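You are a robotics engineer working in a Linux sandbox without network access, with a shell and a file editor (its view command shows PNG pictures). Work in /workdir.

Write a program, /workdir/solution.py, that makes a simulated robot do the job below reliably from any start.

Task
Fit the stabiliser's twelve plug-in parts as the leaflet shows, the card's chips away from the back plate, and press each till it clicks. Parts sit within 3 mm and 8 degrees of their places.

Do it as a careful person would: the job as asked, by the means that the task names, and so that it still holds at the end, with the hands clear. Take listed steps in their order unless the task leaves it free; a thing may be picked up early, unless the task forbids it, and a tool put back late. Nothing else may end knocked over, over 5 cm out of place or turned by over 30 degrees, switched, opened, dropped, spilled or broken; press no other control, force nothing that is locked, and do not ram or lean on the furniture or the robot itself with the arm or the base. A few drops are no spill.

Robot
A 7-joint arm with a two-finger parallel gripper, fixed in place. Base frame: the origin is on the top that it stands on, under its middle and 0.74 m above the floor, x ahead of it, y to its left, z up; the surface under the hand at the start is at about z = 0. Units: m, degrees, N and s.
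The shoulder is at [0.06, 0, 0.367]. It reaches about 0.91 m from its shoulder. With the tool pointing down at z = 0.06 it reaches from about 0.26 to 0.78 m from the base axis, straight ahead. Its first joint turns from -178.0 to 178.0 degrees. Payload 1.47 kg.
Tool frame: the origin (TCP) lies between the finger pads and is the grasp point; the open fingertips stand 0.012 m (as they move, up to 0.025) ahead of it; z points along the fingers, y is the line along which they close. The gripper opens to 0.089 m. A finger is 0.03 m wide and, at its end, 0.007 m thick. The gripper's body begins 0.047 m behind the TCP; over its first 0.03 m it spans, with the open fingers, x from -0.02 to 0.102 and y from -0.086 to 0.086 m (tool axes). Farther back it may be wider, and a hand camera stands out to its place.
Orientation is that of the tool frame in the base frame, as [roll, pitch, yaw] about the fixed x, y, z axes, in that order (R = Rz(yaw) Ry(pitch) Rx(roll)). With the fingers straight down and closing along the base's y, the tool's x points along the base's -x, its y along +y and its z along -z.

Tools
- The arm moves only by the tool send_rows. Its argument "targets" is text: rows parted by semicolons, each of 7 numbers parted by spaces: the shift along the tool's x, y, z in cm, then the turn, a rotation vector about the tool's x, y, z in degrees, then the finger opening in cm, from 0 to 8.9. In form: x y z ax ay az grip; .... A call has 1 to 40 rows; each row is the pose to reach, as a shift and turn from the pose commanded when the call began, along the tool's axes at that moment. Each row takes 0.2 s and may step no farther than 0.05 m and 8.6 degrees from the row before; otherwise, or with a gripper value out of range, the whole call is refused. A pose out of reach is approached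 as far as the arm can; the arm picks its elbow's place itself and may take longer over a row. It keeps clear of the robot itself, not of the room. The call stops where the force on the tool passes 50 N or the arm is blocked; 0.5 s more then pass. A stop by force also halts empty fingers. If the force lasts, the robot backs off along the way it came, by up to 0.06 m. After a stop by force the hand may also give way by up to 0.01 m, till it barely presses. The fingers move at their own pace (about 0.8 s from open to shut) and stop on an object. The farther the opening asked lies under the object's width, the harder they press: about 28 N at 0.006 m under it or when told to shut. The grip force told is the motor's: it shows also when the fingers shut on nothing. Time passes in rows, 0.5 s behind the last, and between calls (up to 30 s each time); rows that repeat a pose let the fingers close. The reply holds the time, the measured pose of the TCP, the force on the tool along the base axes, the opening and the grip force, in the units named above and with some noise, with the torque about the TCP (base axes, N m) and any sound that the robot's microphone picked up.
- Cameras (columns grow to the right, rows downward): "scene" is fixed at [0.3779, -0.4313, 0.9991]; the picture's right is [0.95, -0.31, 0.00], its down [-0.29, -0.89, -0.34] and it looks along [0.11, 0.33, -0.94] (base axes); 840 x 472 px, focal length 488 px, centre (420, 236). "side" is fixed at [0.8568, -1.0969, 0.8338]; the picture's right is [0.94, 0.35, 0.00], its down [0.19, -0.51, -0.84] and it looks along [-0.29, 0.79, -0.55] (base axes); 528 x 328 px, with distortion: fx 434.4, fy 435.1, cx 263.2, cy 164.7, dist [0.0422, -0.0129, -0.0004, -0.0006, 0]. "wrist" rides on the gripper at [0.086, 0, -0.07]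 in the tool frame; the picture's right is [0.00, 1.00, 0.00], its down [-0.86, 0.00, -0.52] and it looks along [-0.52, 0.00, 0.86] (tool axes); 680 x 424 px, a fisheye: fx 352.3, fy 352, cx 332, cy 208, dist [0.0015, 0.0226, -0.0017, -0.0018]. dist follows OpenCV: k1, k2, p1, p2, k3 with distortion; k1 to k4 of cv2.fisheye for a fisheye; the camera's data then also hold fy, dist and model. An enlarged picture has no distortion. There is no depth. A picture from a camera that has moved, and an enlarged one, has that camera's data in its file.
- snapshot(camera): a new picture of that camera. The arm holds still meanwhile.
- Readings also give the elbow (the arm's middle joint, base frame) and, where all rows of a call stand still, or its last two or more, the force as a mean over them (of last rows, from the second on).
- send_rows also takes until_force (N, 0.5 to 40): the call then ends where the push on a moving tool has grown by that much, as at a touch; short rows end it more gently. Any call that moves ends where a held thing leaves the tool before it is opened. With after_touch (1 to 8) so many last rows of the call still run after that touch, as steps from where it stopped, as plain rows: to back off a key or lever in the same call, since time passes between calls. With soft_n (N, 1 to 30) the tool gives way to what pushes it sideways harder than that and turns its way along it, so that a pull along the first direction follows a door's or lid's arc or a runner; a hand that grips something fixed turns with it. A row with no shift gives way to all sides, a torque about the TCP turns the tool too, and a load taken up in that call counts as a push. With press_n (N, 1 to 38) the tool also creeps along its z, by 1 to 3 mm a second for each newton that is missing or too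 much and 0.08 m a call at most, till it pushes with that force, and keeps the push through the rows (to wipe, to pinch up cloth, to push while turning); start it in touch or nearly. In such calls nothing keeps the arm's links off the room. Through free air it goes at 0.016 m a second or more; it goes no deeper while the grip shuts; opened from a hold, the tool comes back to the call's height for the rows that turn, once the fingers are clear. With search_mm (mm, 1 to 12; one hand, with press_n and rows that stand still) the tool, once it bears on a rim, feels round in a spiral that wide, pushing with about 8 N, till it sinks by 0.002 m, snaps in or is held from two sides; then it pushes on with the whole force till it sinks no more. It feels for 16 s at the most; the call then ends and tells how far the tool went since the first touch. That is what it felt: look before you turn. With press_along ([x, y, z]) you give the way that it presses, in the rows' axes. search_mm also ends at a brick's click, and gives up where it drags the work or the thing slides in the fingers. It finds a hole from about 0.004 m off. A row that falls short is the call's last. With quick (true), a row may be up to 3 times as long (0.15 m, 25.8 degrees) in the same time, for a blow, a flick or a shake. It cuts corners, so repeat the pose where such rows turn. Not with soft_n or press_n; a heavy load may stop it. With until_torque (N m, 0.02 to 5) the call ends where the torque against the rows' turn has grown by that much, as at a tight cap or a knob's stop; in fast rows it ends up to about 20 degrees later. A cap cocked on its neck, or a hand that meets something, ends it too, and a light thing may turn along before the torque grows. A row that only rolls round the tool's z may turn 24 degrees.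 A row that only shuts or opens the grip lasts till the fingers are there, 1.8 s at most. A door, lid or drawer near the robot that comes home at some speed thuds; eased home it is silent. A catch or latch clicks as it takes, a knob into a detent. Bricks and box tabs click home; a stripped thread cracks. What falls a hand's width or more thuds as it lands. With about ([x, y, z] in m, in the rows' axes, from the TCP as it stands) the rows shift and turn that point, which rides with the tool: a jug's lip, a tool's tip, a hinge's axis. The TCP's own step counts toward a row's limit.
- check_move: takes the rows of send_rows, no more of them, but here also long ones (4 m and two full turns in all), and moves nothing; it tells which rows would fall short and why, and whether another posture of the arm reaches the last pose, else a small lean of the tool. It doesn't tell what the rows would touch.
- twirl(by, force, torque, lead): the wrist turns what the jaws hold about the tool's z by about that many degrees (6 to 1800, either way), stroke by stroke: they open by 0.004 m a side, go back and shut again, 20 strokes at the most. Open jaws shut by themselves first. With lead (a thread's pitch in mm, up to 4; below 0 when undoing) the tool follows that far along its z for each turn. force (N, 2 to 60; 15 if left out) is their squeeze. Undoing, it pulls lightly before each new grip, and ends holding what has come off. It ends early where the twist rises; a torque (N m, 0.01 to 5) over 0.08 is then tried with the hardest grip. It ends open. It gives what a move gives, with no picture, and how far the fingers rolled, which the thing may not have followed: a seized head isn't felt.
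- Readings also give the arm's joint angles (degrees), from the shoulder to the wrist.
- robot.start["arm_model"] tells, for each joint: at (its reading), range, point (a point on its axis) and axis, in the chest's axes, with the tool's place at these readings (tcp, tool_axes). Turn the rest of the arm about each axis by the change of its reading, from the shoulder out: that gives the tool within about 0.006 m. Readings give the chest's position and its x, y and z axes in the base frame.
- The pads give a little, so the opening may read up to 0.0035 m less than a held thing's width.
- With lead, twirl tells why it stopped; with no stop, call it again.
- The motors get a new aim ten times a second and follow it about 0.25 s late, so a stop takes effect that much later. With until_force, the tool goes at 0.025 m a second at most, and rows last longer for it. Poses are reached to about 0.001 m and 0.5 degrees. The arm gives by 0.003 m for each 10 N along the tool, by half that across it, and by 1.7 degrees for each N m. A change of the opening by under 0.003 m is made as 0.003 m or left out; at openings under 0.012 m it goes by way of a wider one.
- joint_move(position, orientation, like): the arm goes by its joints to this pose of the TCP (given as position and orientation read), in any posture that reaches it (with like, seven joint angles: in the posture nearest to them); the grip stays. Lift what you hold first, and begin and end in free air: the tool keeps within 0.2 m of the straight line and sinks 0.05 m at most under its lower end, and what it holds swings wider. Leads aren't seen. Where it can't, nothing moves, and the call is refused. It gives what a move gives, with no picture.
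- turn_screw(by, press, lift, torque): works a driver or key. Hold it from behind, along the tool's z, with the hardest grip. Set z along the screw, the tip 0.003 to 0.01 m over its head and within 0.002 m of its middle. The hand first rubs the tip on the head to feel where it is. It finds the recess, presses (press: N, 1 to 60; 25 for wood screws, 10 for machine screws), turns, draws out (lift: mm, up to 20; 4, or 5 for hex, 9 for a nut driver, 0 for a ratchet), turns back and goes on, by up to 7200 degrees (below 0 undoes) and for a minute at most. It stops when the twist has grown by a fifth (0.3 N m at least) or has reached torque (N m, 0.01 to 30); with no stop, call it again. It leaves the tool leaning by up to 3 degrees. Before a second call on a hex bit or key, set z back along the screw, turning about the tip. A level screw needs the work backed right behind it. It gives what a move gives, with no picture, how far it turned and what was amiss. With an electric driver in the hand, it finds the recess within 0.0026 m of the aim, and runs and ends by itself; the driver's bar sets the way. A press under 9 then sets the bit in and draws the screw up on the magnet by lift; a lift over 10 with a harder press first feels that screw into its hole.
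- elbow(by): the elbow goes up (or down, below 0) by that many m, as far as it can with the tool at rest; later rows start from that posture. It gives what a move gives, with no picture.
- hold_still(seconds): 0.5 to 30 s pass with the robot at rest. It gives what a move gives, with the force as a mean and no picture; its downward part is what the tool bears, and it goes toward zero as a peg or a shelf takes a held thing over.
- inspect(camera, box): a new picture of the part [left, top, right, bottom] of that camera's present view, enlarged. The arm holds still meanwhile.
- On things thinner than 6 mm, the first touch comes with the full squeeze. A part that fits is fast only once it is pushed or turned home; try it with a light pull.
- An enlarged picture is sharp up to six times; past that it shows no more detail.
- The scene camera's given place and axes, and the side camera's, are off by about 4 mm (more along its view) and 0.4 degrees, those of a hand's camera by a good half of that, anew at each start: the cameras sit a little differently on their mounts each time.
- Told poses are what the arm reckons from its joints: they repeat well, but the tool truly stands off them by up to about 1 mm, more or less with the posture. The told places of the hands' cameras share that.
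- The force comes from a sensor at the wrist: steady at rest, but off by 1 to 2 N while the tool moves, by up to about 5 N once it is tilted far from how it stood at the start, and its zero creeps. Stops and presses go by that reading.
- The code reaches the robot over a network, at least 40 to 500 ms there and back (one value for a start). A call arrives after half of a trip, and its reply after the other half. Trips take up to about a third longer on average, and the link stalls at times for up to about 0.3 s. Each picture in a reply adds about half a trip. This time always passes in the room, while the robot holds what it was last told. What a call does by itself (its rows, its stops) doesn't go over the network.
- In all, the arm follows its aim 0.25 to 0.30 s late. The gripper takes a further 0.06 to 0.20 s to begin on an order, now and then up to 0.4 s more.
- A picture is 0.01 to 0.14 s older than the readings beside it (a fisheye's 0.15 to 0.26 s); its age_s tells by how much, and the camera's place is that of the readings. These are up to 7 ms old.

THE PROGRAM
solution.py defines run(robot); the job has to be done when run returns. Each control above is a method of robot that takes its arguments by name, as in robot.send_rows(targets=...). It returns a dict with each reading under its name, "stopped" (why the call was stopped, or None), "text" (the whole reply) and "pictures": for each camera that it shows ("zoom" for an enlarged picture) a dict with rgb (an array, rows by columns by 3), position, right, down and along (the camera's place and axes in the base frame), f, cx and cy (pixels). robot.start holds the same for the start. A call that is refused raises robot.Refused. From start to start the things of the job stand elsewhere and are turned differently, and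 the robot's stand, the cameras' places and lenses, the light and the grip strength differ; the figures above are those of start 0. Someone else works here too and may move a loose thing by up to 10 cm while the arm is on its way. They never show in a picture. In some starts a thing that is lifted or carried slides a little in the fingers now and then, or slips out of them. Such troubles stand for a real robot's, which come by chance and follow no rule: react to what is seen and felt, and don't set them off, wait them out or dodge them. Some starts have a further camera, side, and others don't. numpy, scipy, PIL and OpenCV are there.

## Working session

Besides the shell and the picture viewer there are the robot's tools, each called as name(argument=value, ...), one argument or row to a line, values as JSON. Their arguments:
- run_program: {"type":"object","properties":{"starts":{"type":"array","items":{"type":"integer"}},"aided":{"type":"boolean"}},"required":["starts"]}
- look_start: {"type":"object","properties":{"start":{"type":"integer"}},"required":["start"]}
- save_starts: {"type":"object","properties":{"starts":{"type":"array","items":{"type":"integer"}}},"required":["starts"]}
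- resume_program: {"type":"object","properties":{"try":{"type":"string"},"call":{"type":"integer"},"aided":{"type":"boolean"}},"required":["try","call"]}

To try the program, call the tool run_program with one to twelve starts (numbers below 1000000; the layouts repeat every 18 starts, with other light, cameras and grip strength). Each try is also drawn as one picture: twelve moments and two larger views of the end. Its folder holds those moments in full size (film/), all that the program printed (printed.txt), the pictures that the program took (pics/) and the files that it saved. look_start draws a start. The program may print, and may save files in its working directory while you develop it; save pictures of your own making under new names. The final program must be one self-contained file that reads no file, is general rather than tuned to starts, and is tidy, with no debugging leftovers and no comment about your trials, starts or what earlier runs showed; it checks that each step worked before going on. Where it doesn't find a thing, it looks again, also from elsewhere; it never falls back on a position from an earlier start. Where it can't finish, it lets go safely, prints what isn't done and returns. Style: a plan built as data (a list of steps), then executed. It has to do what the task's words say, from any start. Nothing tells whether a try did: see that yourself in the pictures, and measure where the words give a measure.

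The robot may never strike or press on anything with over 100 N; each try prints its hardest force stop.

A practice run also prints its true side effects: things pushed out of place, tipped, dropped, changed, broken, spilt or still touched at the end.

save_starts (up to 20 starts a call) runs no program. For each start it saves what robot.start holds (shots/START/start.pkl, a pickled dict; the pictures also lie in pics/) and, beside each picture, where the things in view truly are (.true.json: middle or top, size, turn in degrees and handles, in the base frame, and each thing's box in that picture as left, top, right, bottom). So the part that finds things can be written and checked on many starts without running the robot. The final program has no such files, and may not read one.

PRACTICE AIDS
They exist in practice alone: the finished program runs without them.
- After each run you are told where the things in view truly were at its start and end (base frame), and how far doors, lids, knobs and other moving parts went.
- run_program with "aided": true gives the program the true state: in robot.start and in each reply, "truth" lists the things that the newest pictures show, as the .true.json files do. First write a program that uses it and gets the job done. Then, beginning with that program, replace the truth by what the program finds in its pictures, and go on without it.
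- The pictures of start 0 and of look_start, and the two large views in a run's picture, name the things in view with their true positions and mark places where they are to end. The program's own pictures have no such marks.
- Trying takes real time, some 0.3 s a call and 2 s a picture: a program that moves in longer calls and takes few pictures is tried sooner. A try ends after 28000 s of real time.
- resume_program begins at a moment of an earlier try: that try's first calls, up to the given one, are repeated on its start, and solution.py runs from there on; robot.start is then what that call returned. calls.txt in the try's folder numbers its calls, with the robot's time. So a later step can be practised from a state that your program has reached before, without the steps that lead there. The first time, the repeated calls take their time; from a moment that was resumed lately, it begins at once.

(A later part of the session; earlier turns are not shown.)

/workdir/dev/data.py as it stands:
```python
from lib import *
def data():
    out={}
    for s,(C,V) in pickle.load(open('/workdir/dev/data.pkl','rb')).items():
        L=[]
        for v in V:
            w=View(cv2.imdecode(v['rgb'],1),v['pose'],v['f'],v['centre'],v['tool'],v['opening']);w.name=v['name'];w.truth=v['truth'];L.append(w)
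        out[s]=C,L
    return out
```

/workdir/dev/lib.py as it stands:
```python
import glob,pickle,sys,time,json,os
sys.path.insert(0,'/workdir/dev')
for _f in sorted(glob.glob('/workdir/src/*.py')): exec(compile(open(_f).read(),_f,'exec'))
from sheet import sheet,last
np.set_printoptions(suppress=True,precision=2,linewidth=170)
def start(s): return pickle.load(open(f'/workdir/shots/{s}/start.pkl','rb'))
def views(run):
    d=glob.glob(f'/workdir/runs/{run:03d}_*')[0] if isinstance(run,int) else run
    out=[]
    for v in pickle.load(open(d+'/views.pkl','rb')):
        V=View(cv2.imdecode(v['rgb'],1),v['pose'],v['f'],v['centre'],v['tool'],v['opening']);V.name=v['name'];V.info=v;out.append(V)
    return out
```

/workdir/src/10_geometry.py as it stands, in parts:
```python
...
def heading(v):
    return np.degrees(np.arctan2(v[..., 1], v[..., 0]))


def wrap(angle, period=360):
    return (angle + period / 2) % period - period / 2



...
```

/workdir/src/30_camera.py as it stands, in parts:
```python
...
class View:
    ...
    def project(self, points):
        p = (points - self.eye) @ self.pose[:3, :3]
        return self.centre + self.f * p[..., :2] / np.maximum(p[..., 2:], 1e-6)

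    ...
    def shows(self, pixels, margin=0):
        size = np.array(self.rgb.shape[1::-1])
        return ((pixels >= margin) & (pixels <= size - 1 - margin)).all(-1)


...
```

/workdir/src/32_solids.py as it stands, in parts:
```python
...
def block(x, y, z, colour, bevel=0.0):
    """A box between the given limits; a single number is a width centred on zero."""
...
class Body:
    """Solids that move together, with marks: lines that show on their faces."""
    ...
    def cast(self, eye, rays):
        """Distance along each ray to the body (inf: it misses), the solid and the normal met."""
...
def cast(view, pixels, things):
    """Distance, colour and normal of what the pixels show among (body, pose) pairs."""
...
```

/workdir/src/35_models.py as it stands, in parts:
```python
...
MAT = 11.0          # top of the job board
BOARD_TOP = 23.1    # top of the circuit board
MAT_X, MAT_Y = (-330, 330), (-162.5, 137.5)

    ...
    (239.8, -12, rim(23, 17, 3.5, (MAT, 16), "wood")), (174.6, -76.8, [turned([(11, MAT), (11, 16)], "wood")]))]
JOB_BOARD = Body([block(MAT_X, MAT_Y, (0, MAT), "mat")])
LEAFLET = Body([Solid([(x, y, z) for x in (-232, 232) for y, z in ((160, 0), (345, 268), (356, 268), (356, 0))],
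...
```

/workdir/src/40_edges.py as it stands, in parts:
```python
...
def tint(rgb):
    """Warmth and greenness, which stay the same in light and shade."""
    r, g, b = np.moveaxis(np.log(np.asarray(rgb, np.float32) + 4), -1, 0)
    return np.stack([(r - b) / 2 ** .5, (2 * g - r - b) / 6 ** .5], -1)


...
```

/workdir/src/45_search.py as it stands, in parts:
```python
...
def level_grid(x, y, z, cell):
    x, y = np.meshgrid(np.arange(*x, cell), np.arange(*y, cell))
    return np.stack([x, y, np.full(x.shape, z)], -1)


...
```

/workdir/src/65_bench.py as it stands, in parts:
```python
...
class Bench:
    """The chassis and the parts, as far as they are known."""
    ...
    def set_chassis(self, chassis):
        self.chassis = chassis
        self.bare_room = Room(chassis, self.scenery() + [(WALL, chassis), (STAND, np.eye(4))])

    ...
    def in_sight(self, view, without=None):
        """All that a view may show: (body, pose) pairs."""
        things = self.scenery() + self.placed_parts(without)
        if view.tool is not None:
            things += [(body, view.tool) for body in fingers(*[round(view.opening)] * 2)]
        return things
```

View /workdir/view/b.png

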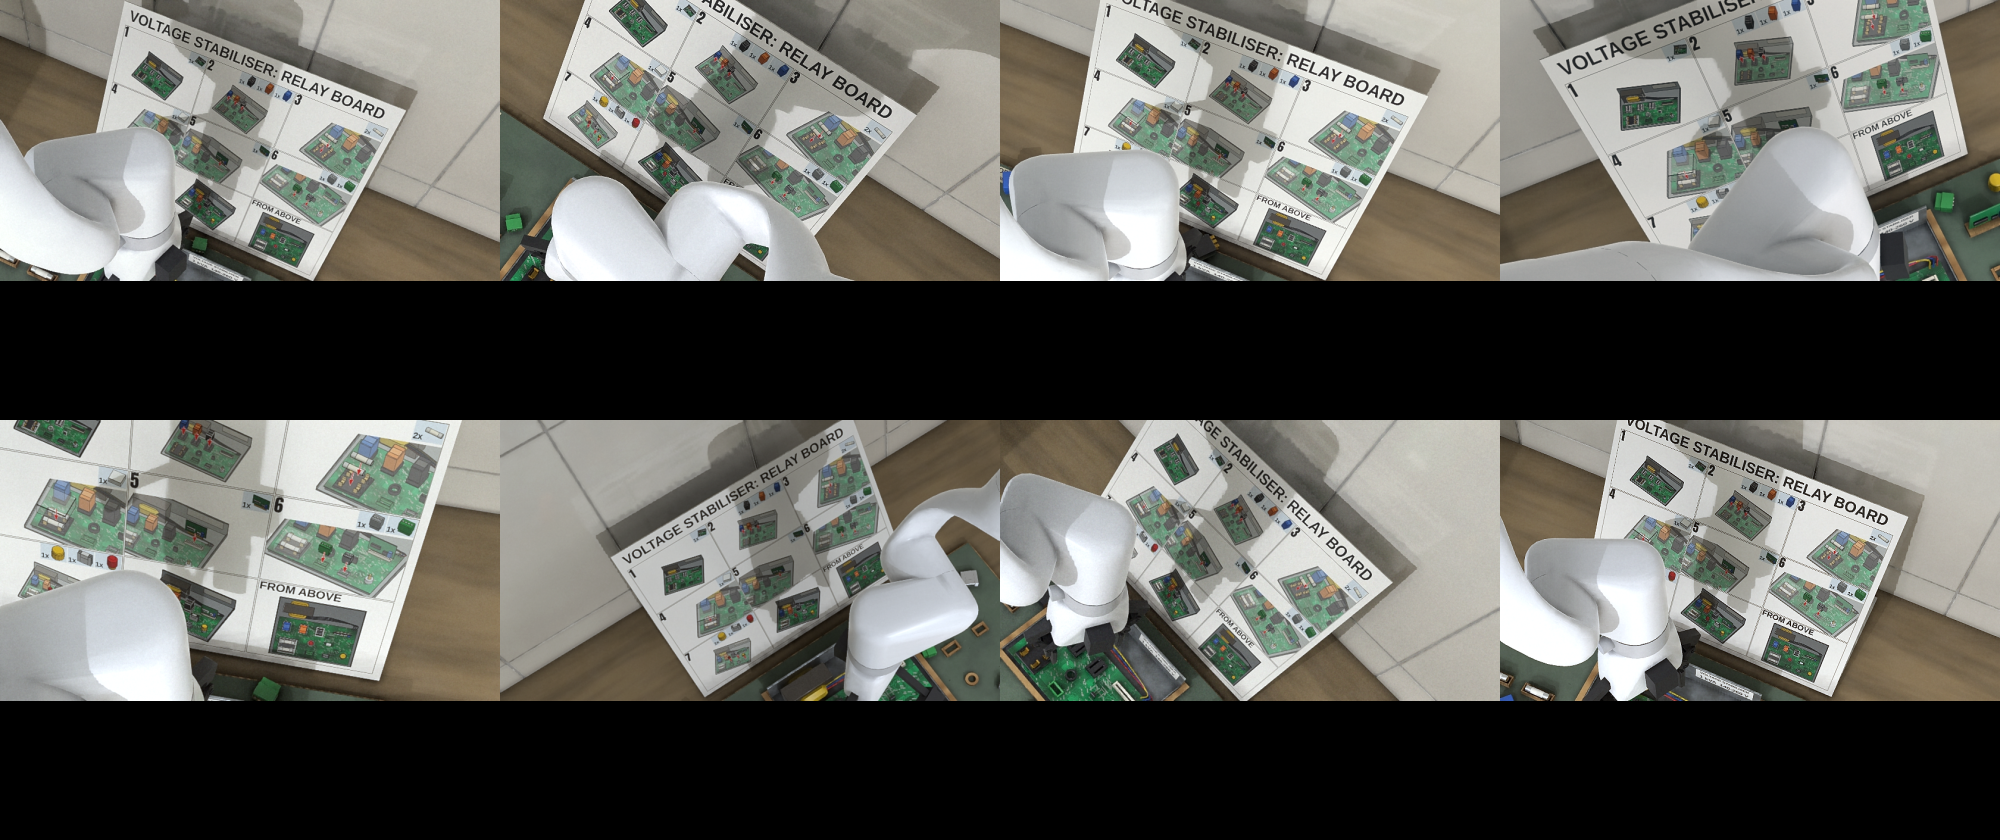

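View /workdir/view/a.png

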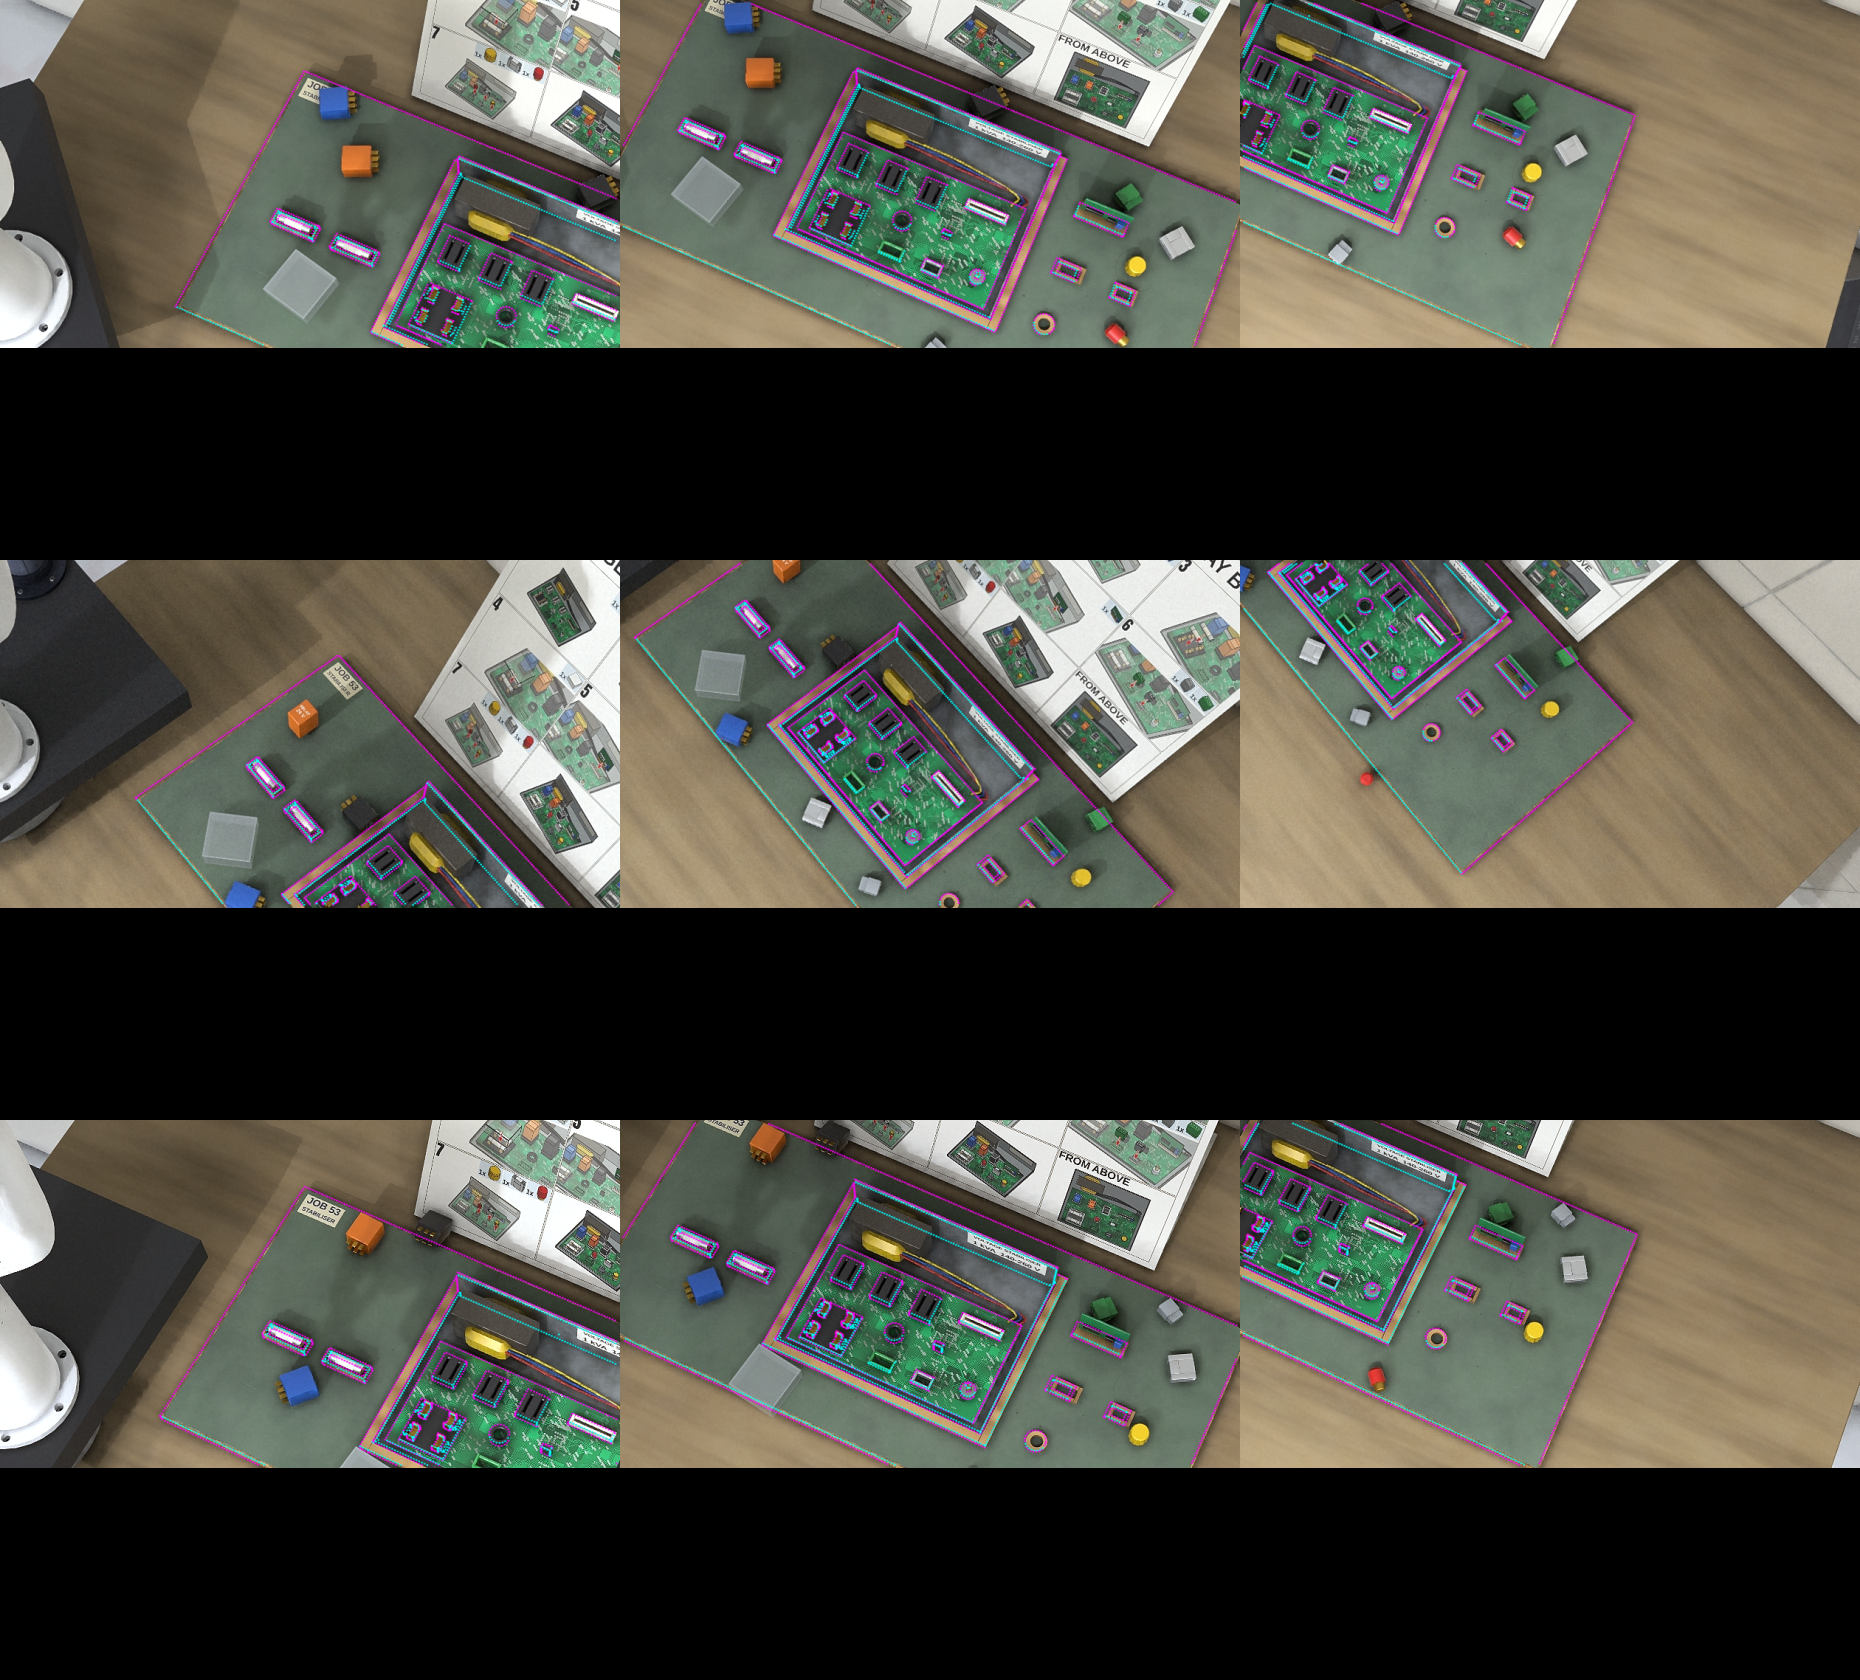

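```bash
cd /workdir && cat dev/sheet.py dev/pm.py | head -60; cat > dev/c1.py <<'E'
from data import *
D=data()
C,V=D[1]
print([ (v.name,v.rgb.shape[:2],round(v.f)) for v in V][:16])
print([v.truth for v in V if v.truth][::2])
E
python3 dev/c1.py
```

```text
import pickle,sys,numpy as np,cv2,glob
def last(): return sorted(glob.glob('/workdir/runs/*'))[-1]
def sheet(ims,cols,out,labels=None,size=None):
    if size is None: size=(max(i.shape[1] for i in ims),max(i.shape[0] for i in ims))
    T=[]
    for k,i in enumerate(ims):
        s=min(size[0]/i.shape[1],size[1]/i.shape[0])
        if s!=1: i=cv2.resize(i,None,fx=s,fy=s,interpolation=cv2.INTER_AREA if s<1 else cv2.INTER_CUBIC)
        t=np.zeros((size[1],size[0],3),np.uint8);t[:i.shape[0],:i.shape[1]]=i[:size[1],:size[0]]
        if labels: cv2.putText(t,str(labels[k]),(4,16),0,.55,(255,255,0),1,cv2.LINE_AA)
        T.append(t)
    while len(T)%cols: T.append(T[0]*0)
    cv2.imwrite(out,np.vstack([np.hstack(T[i:i+cols]) for i in range(0,len(T),cols)])[...,::-1])
# parametric models for dimension fitting
from lib import *
def relay(p,c='blue'):
    return Body([block(p['w'],p['d'],(p['z0'],38),c,p['b'])]+[block((s*p['px']-p['pt']/2,s*p['px']+p['pt']/2),(k*p['py']-p['pw']/2,k*p['py']+p['pw']/2),(p['pz'],p['z0']),'brass') for s in(-1,1) for k in(-1,0,1)])
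RELAY=dict(w=21,d=28,z0=8,b=.8,px=6,pt=1.2,py=7.5,pw=5,pz=0)
def link(p,c): return Body([block(p['w'],p['d'],(p['z0'],22),c,p['b']),block(p['pw'],p['pd'],(p['pz'],p['z0']+.5),c,.5)])
GREEN=dict(w=22,d=13,z0=6.5,b=.8,pw=19.6,pd=8,pz=0);GREY=dict(GREEN,w=17,pw=14.8)
def lamp(p): return Body([turned([(p['r'],p['z0']),(p['r'],p['z1']),(p['r2'],25)],'red'),turned([(p['pr']-.8,p['pz']),(p['pr'],p['pz']+.8),(p['pr'],p['z0'])],'brass')])
LAMP=dict(r=8,z0=8,z1=22,r2=5,pr=5.5,pz=0)
def sink(p):
    return Body([block(p['w'],p['d'],(p['z0'],26),'white',.3)],[[(-7.5,s*p['d']/2,p['m']),(7.5,s*p['d']/2,p['m'])] for s in(-1,1)]+[[(k*p['mx'],s*p['d']/2,1),(k*p['mx'],s*p['d']/2,25)] for s in(-1,1) for k in(-1,1)])
SINK=dict(w=28,d=10,z0=0,m=16.5,mx=7.6)
def cap(p): return Body([turned([(p['r'],p['z1']),(p['r'],15),(p['r2'],16)],'yellow'),turned([(p['rk'],p['z0']),(p['rk'],p['z1'])],'yellow')])
CAP=dict(r=9,r2=8.2,rk=9.6,z0=0,z1=11)
def fuse(p): return Body([turned([(p['r']-.5,-p['l']/2),(p['r'],.5-p['l']/2),(p['r'],p['l']/2-.5),(p['r']-.5,p['l']/2)],'white').moved(turn(Y,90))])
FUSE=dict(r=5.15,l=38)
def cover(p): return Body([block(p['w'],p['d'],(p['z0'],23),'grey')])
COVER=dict(w=54,d=54,z0=0)
def card(p):
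    t=p['t']/2
    return Body([block(p['w'],2*t,(p['z0'],46),'green',.3),block(40,2*t,(0,p['z0']),'brass')]+[block((p[k+'0'],p[k+'1']),(-t-p[k+'y'],-t),(p[k+'z'],p[k+'Z']),c,.3) for k,c in(('a','black'),('b','black'),('c','blue'))])
CARD=dict(w=54,t=1.6,z0=8,a0=-22,a1=-2,ay=3,az=17,aZ=24,b0=4,b1=13,by=3,bz=12,bZ=18,c0=15.5,c1=23,cy=6,cz=13,cZ=22)
def frame(w,d,wall,z,c): return [block((s*w/2-(wall if s>0 else 0),s*w/2+(wall if s<0 else 0)),d,z,c) for s in(-1,1)]+[block(w-2*wall,(s*d/2-(wall if s>0 else 0),s*d/2+(wall if s<0 else 0)),z,c) for s in(-1,1)]
def board(p):
    z=p['z'];S=[block((p['x0'],p['x1']),(p['y0'],p['y1']),(z-1.6,z),'green')]
    for k in 'abc': S+=placed([block(p['rw'],p['rd'],(z,p['rz']),'black')],p['rx'+k],p['ry'])
    S+=placed([block(p['cw'],p['cd'],(z,p['cz']),'white')],p['cx'],p['cy'])
    S+=placed([turned([(p['lr'],z),(p['lr'],p['lz'])],'black')],p['lx'],p['ly'])
    S+=placed([block(p['tw'],p['td'],(z,p['tz']),'black',.4)],p['tx'],p['ty'])
    S+=placed(frame(p['gw'],p['gd'],2,(z,p['gz']),'green'),p['gx'],p['gy'])+placed(frame(p['yw'],p['gd'],2,(z,p['gz']),'grey'),p['yx'],p['yy'])
    S+=placed([turned([(p['pr'],z),(p['pr'],p['pz'])],'grey'),turned([(p['sr'],p['pz']),(p['sr'],p['sz']-.8),(p['sr']-.8,p['sz'])],'brass')],p['px'],p['py'])
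    F=[block(p['fw'],p['fd'],(z,p['fz']),'black')]
    for s in(-1,1):
        for k in(-1,1):
            F+=placed([block(p['ew'],p['ed'],(p['fz'],p['ez']),'black')],k*p['ex'],s*p['fs'])
            F+=placed([block(p['kw'],p['kd'],(p['fz'],p['kb']),'brass')]+[block(p['kw'],sorted((j*p['kd']/2,j*(p['kd']/2-p['kt']))),(p['fz'],p['kz']),'brass') for j in(-1,1)],k*p['kx'],s*p['fs'])
    return Body(S+placed(F,p['fx'],p['fy']))
BOARD=dict(z=22.7,x0=-110,x1=110,y0=-91,y1=31,rw=24,rd=30,rz=31.5,rxa=-84.3,rxb=-37.5,rxc=9.3,ry=3,cw=47,cd=9.4,cz=31,cx=72,cy=9,lr=9.8,lz=31.5,lx=-7.5,ly=-37.7,tw=10,td=4.5,tz=37,tx=42,ty=-32.6,
 gw=25.6,gd=13.4,gz=30,gx=-4.3,gy=-72.4,yw=20.8,yx=42.3,yy=-72.4,pr=8,pz=31,sr=3,sz=42,px=90,py=-62.8,fw=50,fd=50,fz=26,fx=-71.5,fy=-60.5,fs=13,ew=2,ed=10,ez=33,ex=21.5,kw=7,kd=14.5,kb=28,kt=2,kz=38,kx=13.5)
def fixture(p):
    S=frame(p['w'],p['d'],p['t'],(11,p['z']),'wood')
    S+=[block(238,(p['b0'],p['b1']),(11,p['bz']),'grey'),block((p['t0'],p['t1']),(p['t2'],p['t3']),(13,p['tz']),'black'),block((p['c0'],p['c1']),(p['c2'],p['c3']),(22,p['cz']),'yellow',5)]
    S+=placed(frame(p['aw'],p['ad'],3,(11,p['az']),'wood'),p['ax'],p['ay'])+placed(frame(p['ew'],p['ad'],3,(11,p['az']),'wood'),p['ex'],p['ey'])
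    S+=placed([turned([(p['rr'],11),(p['rr'],p['rz'])],'wood')],p['rx'],p['ry'])+placed([block(p['kw'],p['kd'],(11,p['kz']),'wood')],p['kx'],p['ky'])
    for x in 'fg': S+=placed(frame(p['fw'],p['fd'],2,(11,p['fz']),'wood'),p[x+'x'],p['fy'])
    return Body(S)
FIX=dict(w=257,d=209,t=8,z=21,b0=92.5,b1=95,bz=54,t0=-103,t1=-21,t2=47,t3=77,tz=61,c0=-86,c1=-38,c2=35,c3=89,cz=52,aw=28,ad=16,az=17,ax=174,ay=-12,ew=23,ex=236,ey=-12,rr=10,rz=18,rx=171,ry=-77,kw=56,kd=12,kz=19,kx=190,ky=56,fw=47,fd=16,fz=21,fx=-185,gx=-255,fy=-32.5)
[('scene', (472, 840), 1199), ('scene', (472, 840), 1337), ('scene', (472, 840), 1140), ('scene', (472, 840), 1271), ('scene', (472, 840), 1081), ('scene', (472, 840), 1205), ('board', (680, 680), 459), ('board', (680, 680), 458), ('board', (680, 680), 542), ('board', (680, 680), 515), ('board', (680, 680), 543), ('board', (680, 680), 539), ('leaflet', (472, 840), 1199), ('cartridge fuse', (680, 680), 1669), ('cartridge fuse', (680, 680), 1673), ('cartridge fuse', (680, 680), 1684)]
[{'name': 'cartridge fuse', 'centre': [0.336, 0.004, 0.023], 'size': [0.038, 0.01, 0.01], 'yaw': -45.0, 'tilt': 0, 'foot_top_z': [0.018, 0.028]}, {'name': 'cartridge fuse', 'centre': [0.385, -0.046, 0.023], 'size': [0.038, 0.01, 0.01], 'yaw': -45.0, 'tilt': 0, 'foot_top_z': [0.018, 0.028]}, {'name': 'fuse cover', 'centre': [0.32, -0.066, 0.023], 'size': [0.054, 0.054, 0.023], 'yaw': 33.0, 'tilt': 0, 'foot_top_z': [0.011, 0.034]}, {'name': 'grey link block', 'centre': [0.488, -0.316, 0.018], 'size': [0.017, 0.013, 0.023], 'yaw': -64.0, 'tilt': 90, 'foot_top_z': [0.011, 0.024]}, {'name': 'pilot lamp', 'centre': [0.675, -0.371, 0.019], 'size': [0.016, 0.016, 0.025], 'yaw': -144.0, 'tilt': 90, 'foot_top_z': [0.011, 0.027]}, {'name': 'trimmer cap', 'centre': [0.725, -0.31, 0.019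], 'size': [0.02, 0.019, 0.016], 'yaw': 69.0, 'tilt': 0, 'foot_top_z': [0.011, 0.027]}, {'name': 'heat sink', 'centre': [0.778, -0.302, 0.016], 'size': [0.028, 0.01, 0.026], 'yaw': -173.0, 'tilt': 90, 'foot_top_z': [0.011, 0.021]}, {'name': 'control card', 'centre': [0.712, -0.25, 0.034], 'size': [0.054, 0.008, 0.046], 'yaw': -45.0, 'tilt': 1, 'foot_top_z': [0.011, 0.057]}, {'name': 'green link block', 'centre': [0.75, -0.237, 0.018], 'size': [0.022, 0.013, 0.023], 'yaw': -166.0, 'tilt': 90, 'foot_top_z': [0.011, 0.024]}, {'name': 'black relay', 'centre': [0.65, -0.081, 0.022], 'size': [0.021, 0.028, 0.038], 'yaw': 21.0, 'tilt': 90, 'foot_top_z': [0.011, 0.032]}, {'name': 'blue relay', 'centre': [0.424, 0.12, 0.022], 'size': [0.021, 0.028, 0.038], 'yaw': 22.0, 'tilt': 90, 'foot_top_z': [0.011, 0.032]}, {'name': 'orange relay', 'centre': [0.425, 0.046, 0.022], 'size': [0.021, 0.028, 0.038], 'yaw': 20.0, 'tilt': 90, 'foot_top_z': [0.011, 0.032]}]
```

```bash
cd /workdir && python3 - <<'E'
import re
s=open('src/35_models.py').read()
s=s.replace('MAT_X, MAT_Y = (-330, 330), (-162.5, 137.5)','MAT_X, MAT_Y = (-328.5, 329), (-160.8, 137.3)')
s=s.replace('JOB_BOARD = Body([block(MAT_X, MAT_Y, (0, MAT), "mat")])','JOB_BOARD = Body([block((-326.8, 327.4), (-159.1, 135.5), (10, MAT), "mat"), block(MAT_X, MAT_Y, (0, 10), "wood")])')
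open('src/35_models.py','w').write(s)
E
cat > dev/c1.py <<'E'
from data import *
D=data()
rows={}
ims=[]
for s,(C,V) in D.items():
    b=Bench([]);b.set_chassis(C)
    truths=[v.truth for v in V if v.truth][::2]
    for v in V:
        if v.name in('board','leaflet'):continue
        if s==0 and v.name!='scene':continue
        H,W=v.rgb.shape[:2]
        px=level_grid((4,W-4),(4,H-4),0,9)[...,:2].reshape(-1,2)
        col=cast(v,px,b.in_sight(v))[1]
        img=cv2.blur(v.rgb,(5,5));p=px.astype(int);val=img[p[:,1],p[:,0]].astype(float)
        mat=val[col=='mat'];ref=np.median(mat.mean(1)) if len(mat)>50 else np.nan
        cam='scene' if v.tool is None else 'wrist'
        if len(mat)>50: rows.setdefault(('mat',cam),[]).extend([(*t,m.mean()/ref,m.mean()) for t,m in zip(tint(mat[::20]),mat[::20])])
        w=val[col=='']
        if len(w)>50: rows.setdefault(('table',cam),[]).extend([(*t,m.mean()/ref,m.mean()) for t,m in zip(tint(w[::20]),w[::20])])
        for t in (truths if v.tool is None else [v.truth]):
            c=np.array(t['centre'])*1000;c[2]=t['foot_top_z'][1]*1000-2
            if t['name']=='control card':continue
            pp=v.project(c+np.array([[0,0,0],[2,0,0],[-2,0,0],[0,2,0],[0,-2,0]]))
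            if v.shows(pp,3).all():
                for q in pp.astype(int):
                    m=cv2.blur(v.rgb[q[1]-2:q[1]+3,q[0]-2:q[0]+3],(3,3))[2,2].astype(float);rows.setdefault((t['name'],cam),[]).append((*tint(m),m.mean()/ref,m.mean()))
for k in sorted(rows):
    a=np.array(rows[k]);h=heading(a[:,:2]);h0=heading(np.median(a[:,:2],0));h=h0+wrap(h-h0);st=np.linalg.norm(a[:,:2],axis=1)
    P=lambda x:np.nanpercentile(x,[3,15,50,85,97])
    print(f'{k[0]:17s}{k[1]:6s}',len(a),'hue',P(h).round(),'str',P(st),'rel',P(a[:,2]),'abs',P(a[:,3]).round())
E
python3 dev/c1.py
```

```text
black relay      scene  100 hue [-150. -120.    0.   30.  180.] str [0.   0.01 0.02 0.04 0.07] rel [0.39 0.44 0.51 0.54 0.56] abs [37. 39. 46. 52. 56.]
black relay      wrist  70 hue [-330. -210. -164.  -90.   10.] str [0.01 0.02 0.03 0.04 0.04] rel [0.53 0.64 0.81 1.19 1.53] abs [38. 47. 57. 71. 75.]
blue relay       scene  135 hue [-178. -177. -177. -176. -175.] str [0.74 0.76 0.8  0.82 0.83] rel [1.05 1.09 1.21 1.3  1.37] abs [ 93.  96. 111. 118. 129.]
blue relay       wrist  70 hue [-179. -178. -177. -172. -170.] str [0.46 0.52 0.81 0.86 0.89] rel [1.15 1.18 1.25 1.52 1.65] abs [ 92.  96. 110. 135. 141.]
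cartridge fuse   scene  260 hue [14. 19. 30. 41. 56.] str [0.01 0.02 0.03 0.04 0.07] rel [1.39 1.86 2.16 2.46 2.71] abs [110. 164. 198. 233. 245.]
cartridge fuse   wrist  140 hue [ 11.  18.  25.  36. 111.] str [0.01 0.02 0.04 0.06 0.08] rel [1.67 1.85 2.29 2.66 2.82] abs [129. 157. 186. 227. 254.]
fuse cover       scene  140 hue [  8. 125. 137. 144. 145.] str [0.04 0.04 0.05 0.05 0.06] rel [1.18 1.31 1.47 1.55 1.62] abs [109. 119. 137. 141. 156.]
fuse cover       wrist  70 hue [ 15. 129. 136. 148. 173.] str [0.03 0.04 0.05 0.06 0.07] rel [1.21 1.24 1.33 1.65 2.69] abs [108. 113. 134. 160. 235.]
green link block scene  115 hue [ 96.  99. 105. 107. 109.] str [0.41 0.45 0.56 0.6  0.61] rel [0.56 0.65 0.94 1.13 1.15] abs [ 64.  67.  84. 101. 104.]
green link block wrist  70 hue [ 92. 102. 106. 108. 109.] str [0.37 0.46 0.56 0.61 0.62] rel [0.96 1.15 1.25 1.4  1.47] abs [ 53.  79.  89. 104. 112.]
grey link block  scene  125 hue [169. 172. 176. 180. 182.] str [0.03 0.05 0.05 0.06 0.06] rel [1.4  1.49 1.69 1.9  1.99] abs [123. 141. 173. 186. 200.]
grey link block  wrist  70 hue [167. 169. 174. 179. 182.] str [0.04 0.04 0.05 0.05 0.06] rel [1.55 1.62 1.71 1.76 1.87] abs [128. 134. 160. 176. 197.]
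heat sink        scene  120 hue [ 30.  48. 164. 175. 183.] str [0.01 0.01 0.02 0.03 0.03] rel [1.56 1.69 1.81 2.08 2.23] abs [142. 163. 188. 204. 212.]
heat sink        wrist  70 hue [  0. 143. 164. 180. 186.] str [0.   0.01 0.02 0.04 0.04] rel [1.52 1.7  1.93 2.84 3.15] abs [143. 161. 187. 232. 255.]
mat              scene  2777 hue [ 21.  81.  94. 101. 143.] str [0.05 0.1  0.11 0.12 0.41] rel [0.48 0.78 1.   1.14 1.47] abs [ 43.  71.  96. 117. 138.]
mat              wrist  37663 hue [  7.  73.  94. 104. 182.] str [0.03 0.09 0.11 0.14 0.96] rel [0.42 0.7  1.   1.19 1.74] abs [ 35.  56.  84. 108. 159.]
orange relay     scene  110 hue [-5.  4.  5.  6.  7.] str [0.43 0.96 1.02 1.06 1.08] rel [1.14 1.22 1.36 1.44 1.83] abs [ 98. 105. 126. 134. 156.]
orange relay     wrist  70 hue [-6. -2.  4.  6.  6.] str [0.5  0.56 1.   1.05 1.12] rel [1.15 1.36 1.42 1.68 1.97] abs [ 87.  96. 116. 130. 156.]
pilot lamp       scene  135 hue [-29. -28. -27. -26. -25.] str [0.65 0.89 1.04 1.1  1.13] rel [0.87 0.95 1.05 1.18 1.47] abs [ 75.  89. 109. 117. 135.]
pilot lamp       wrist  70 hue [-31. -29. -27. -26. -25.] str [0.43 0.77 1.01 1.1  1.16] rel [0.84 0.95 1.07 1.28 1.65] abs [ 79.  85. 108. 129. 166.]
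table            scene  6488 hue [-150.    8.   10.   12.  180.] str [0.02 0.06 0.26 0.28 0.31] rel [0.45 0.85 1.3  1.6  2.44] abs [ 42.  77. 129. 164. 239.]
table            wrist  5116 hue [-11.   7.   9.  11.  30.] str [0.03 0.21 0.26 0.32 0.95] rel [0.48 0.84 1.27 1.52 1.84] abs [ 36.  58. 113. 143. 164.]
trimmer cap      scene  130 hue [24. 24. 25. 25. 25.] str [1.12 1.14 1.18 1.26 1.28] rel [1.42 1.46 1.62 1.83 1.99] abs [137. 143. 157. 171. 173.]
trimmer cap      wrist  70 hue [21. 24. 24. 25. 25.] str [0.64 0.94 1.13 1.24 1.31] rel [1.53 1.6  1.7  1.89 2.58] abs [131. 134. 152. 166. 169.]
```

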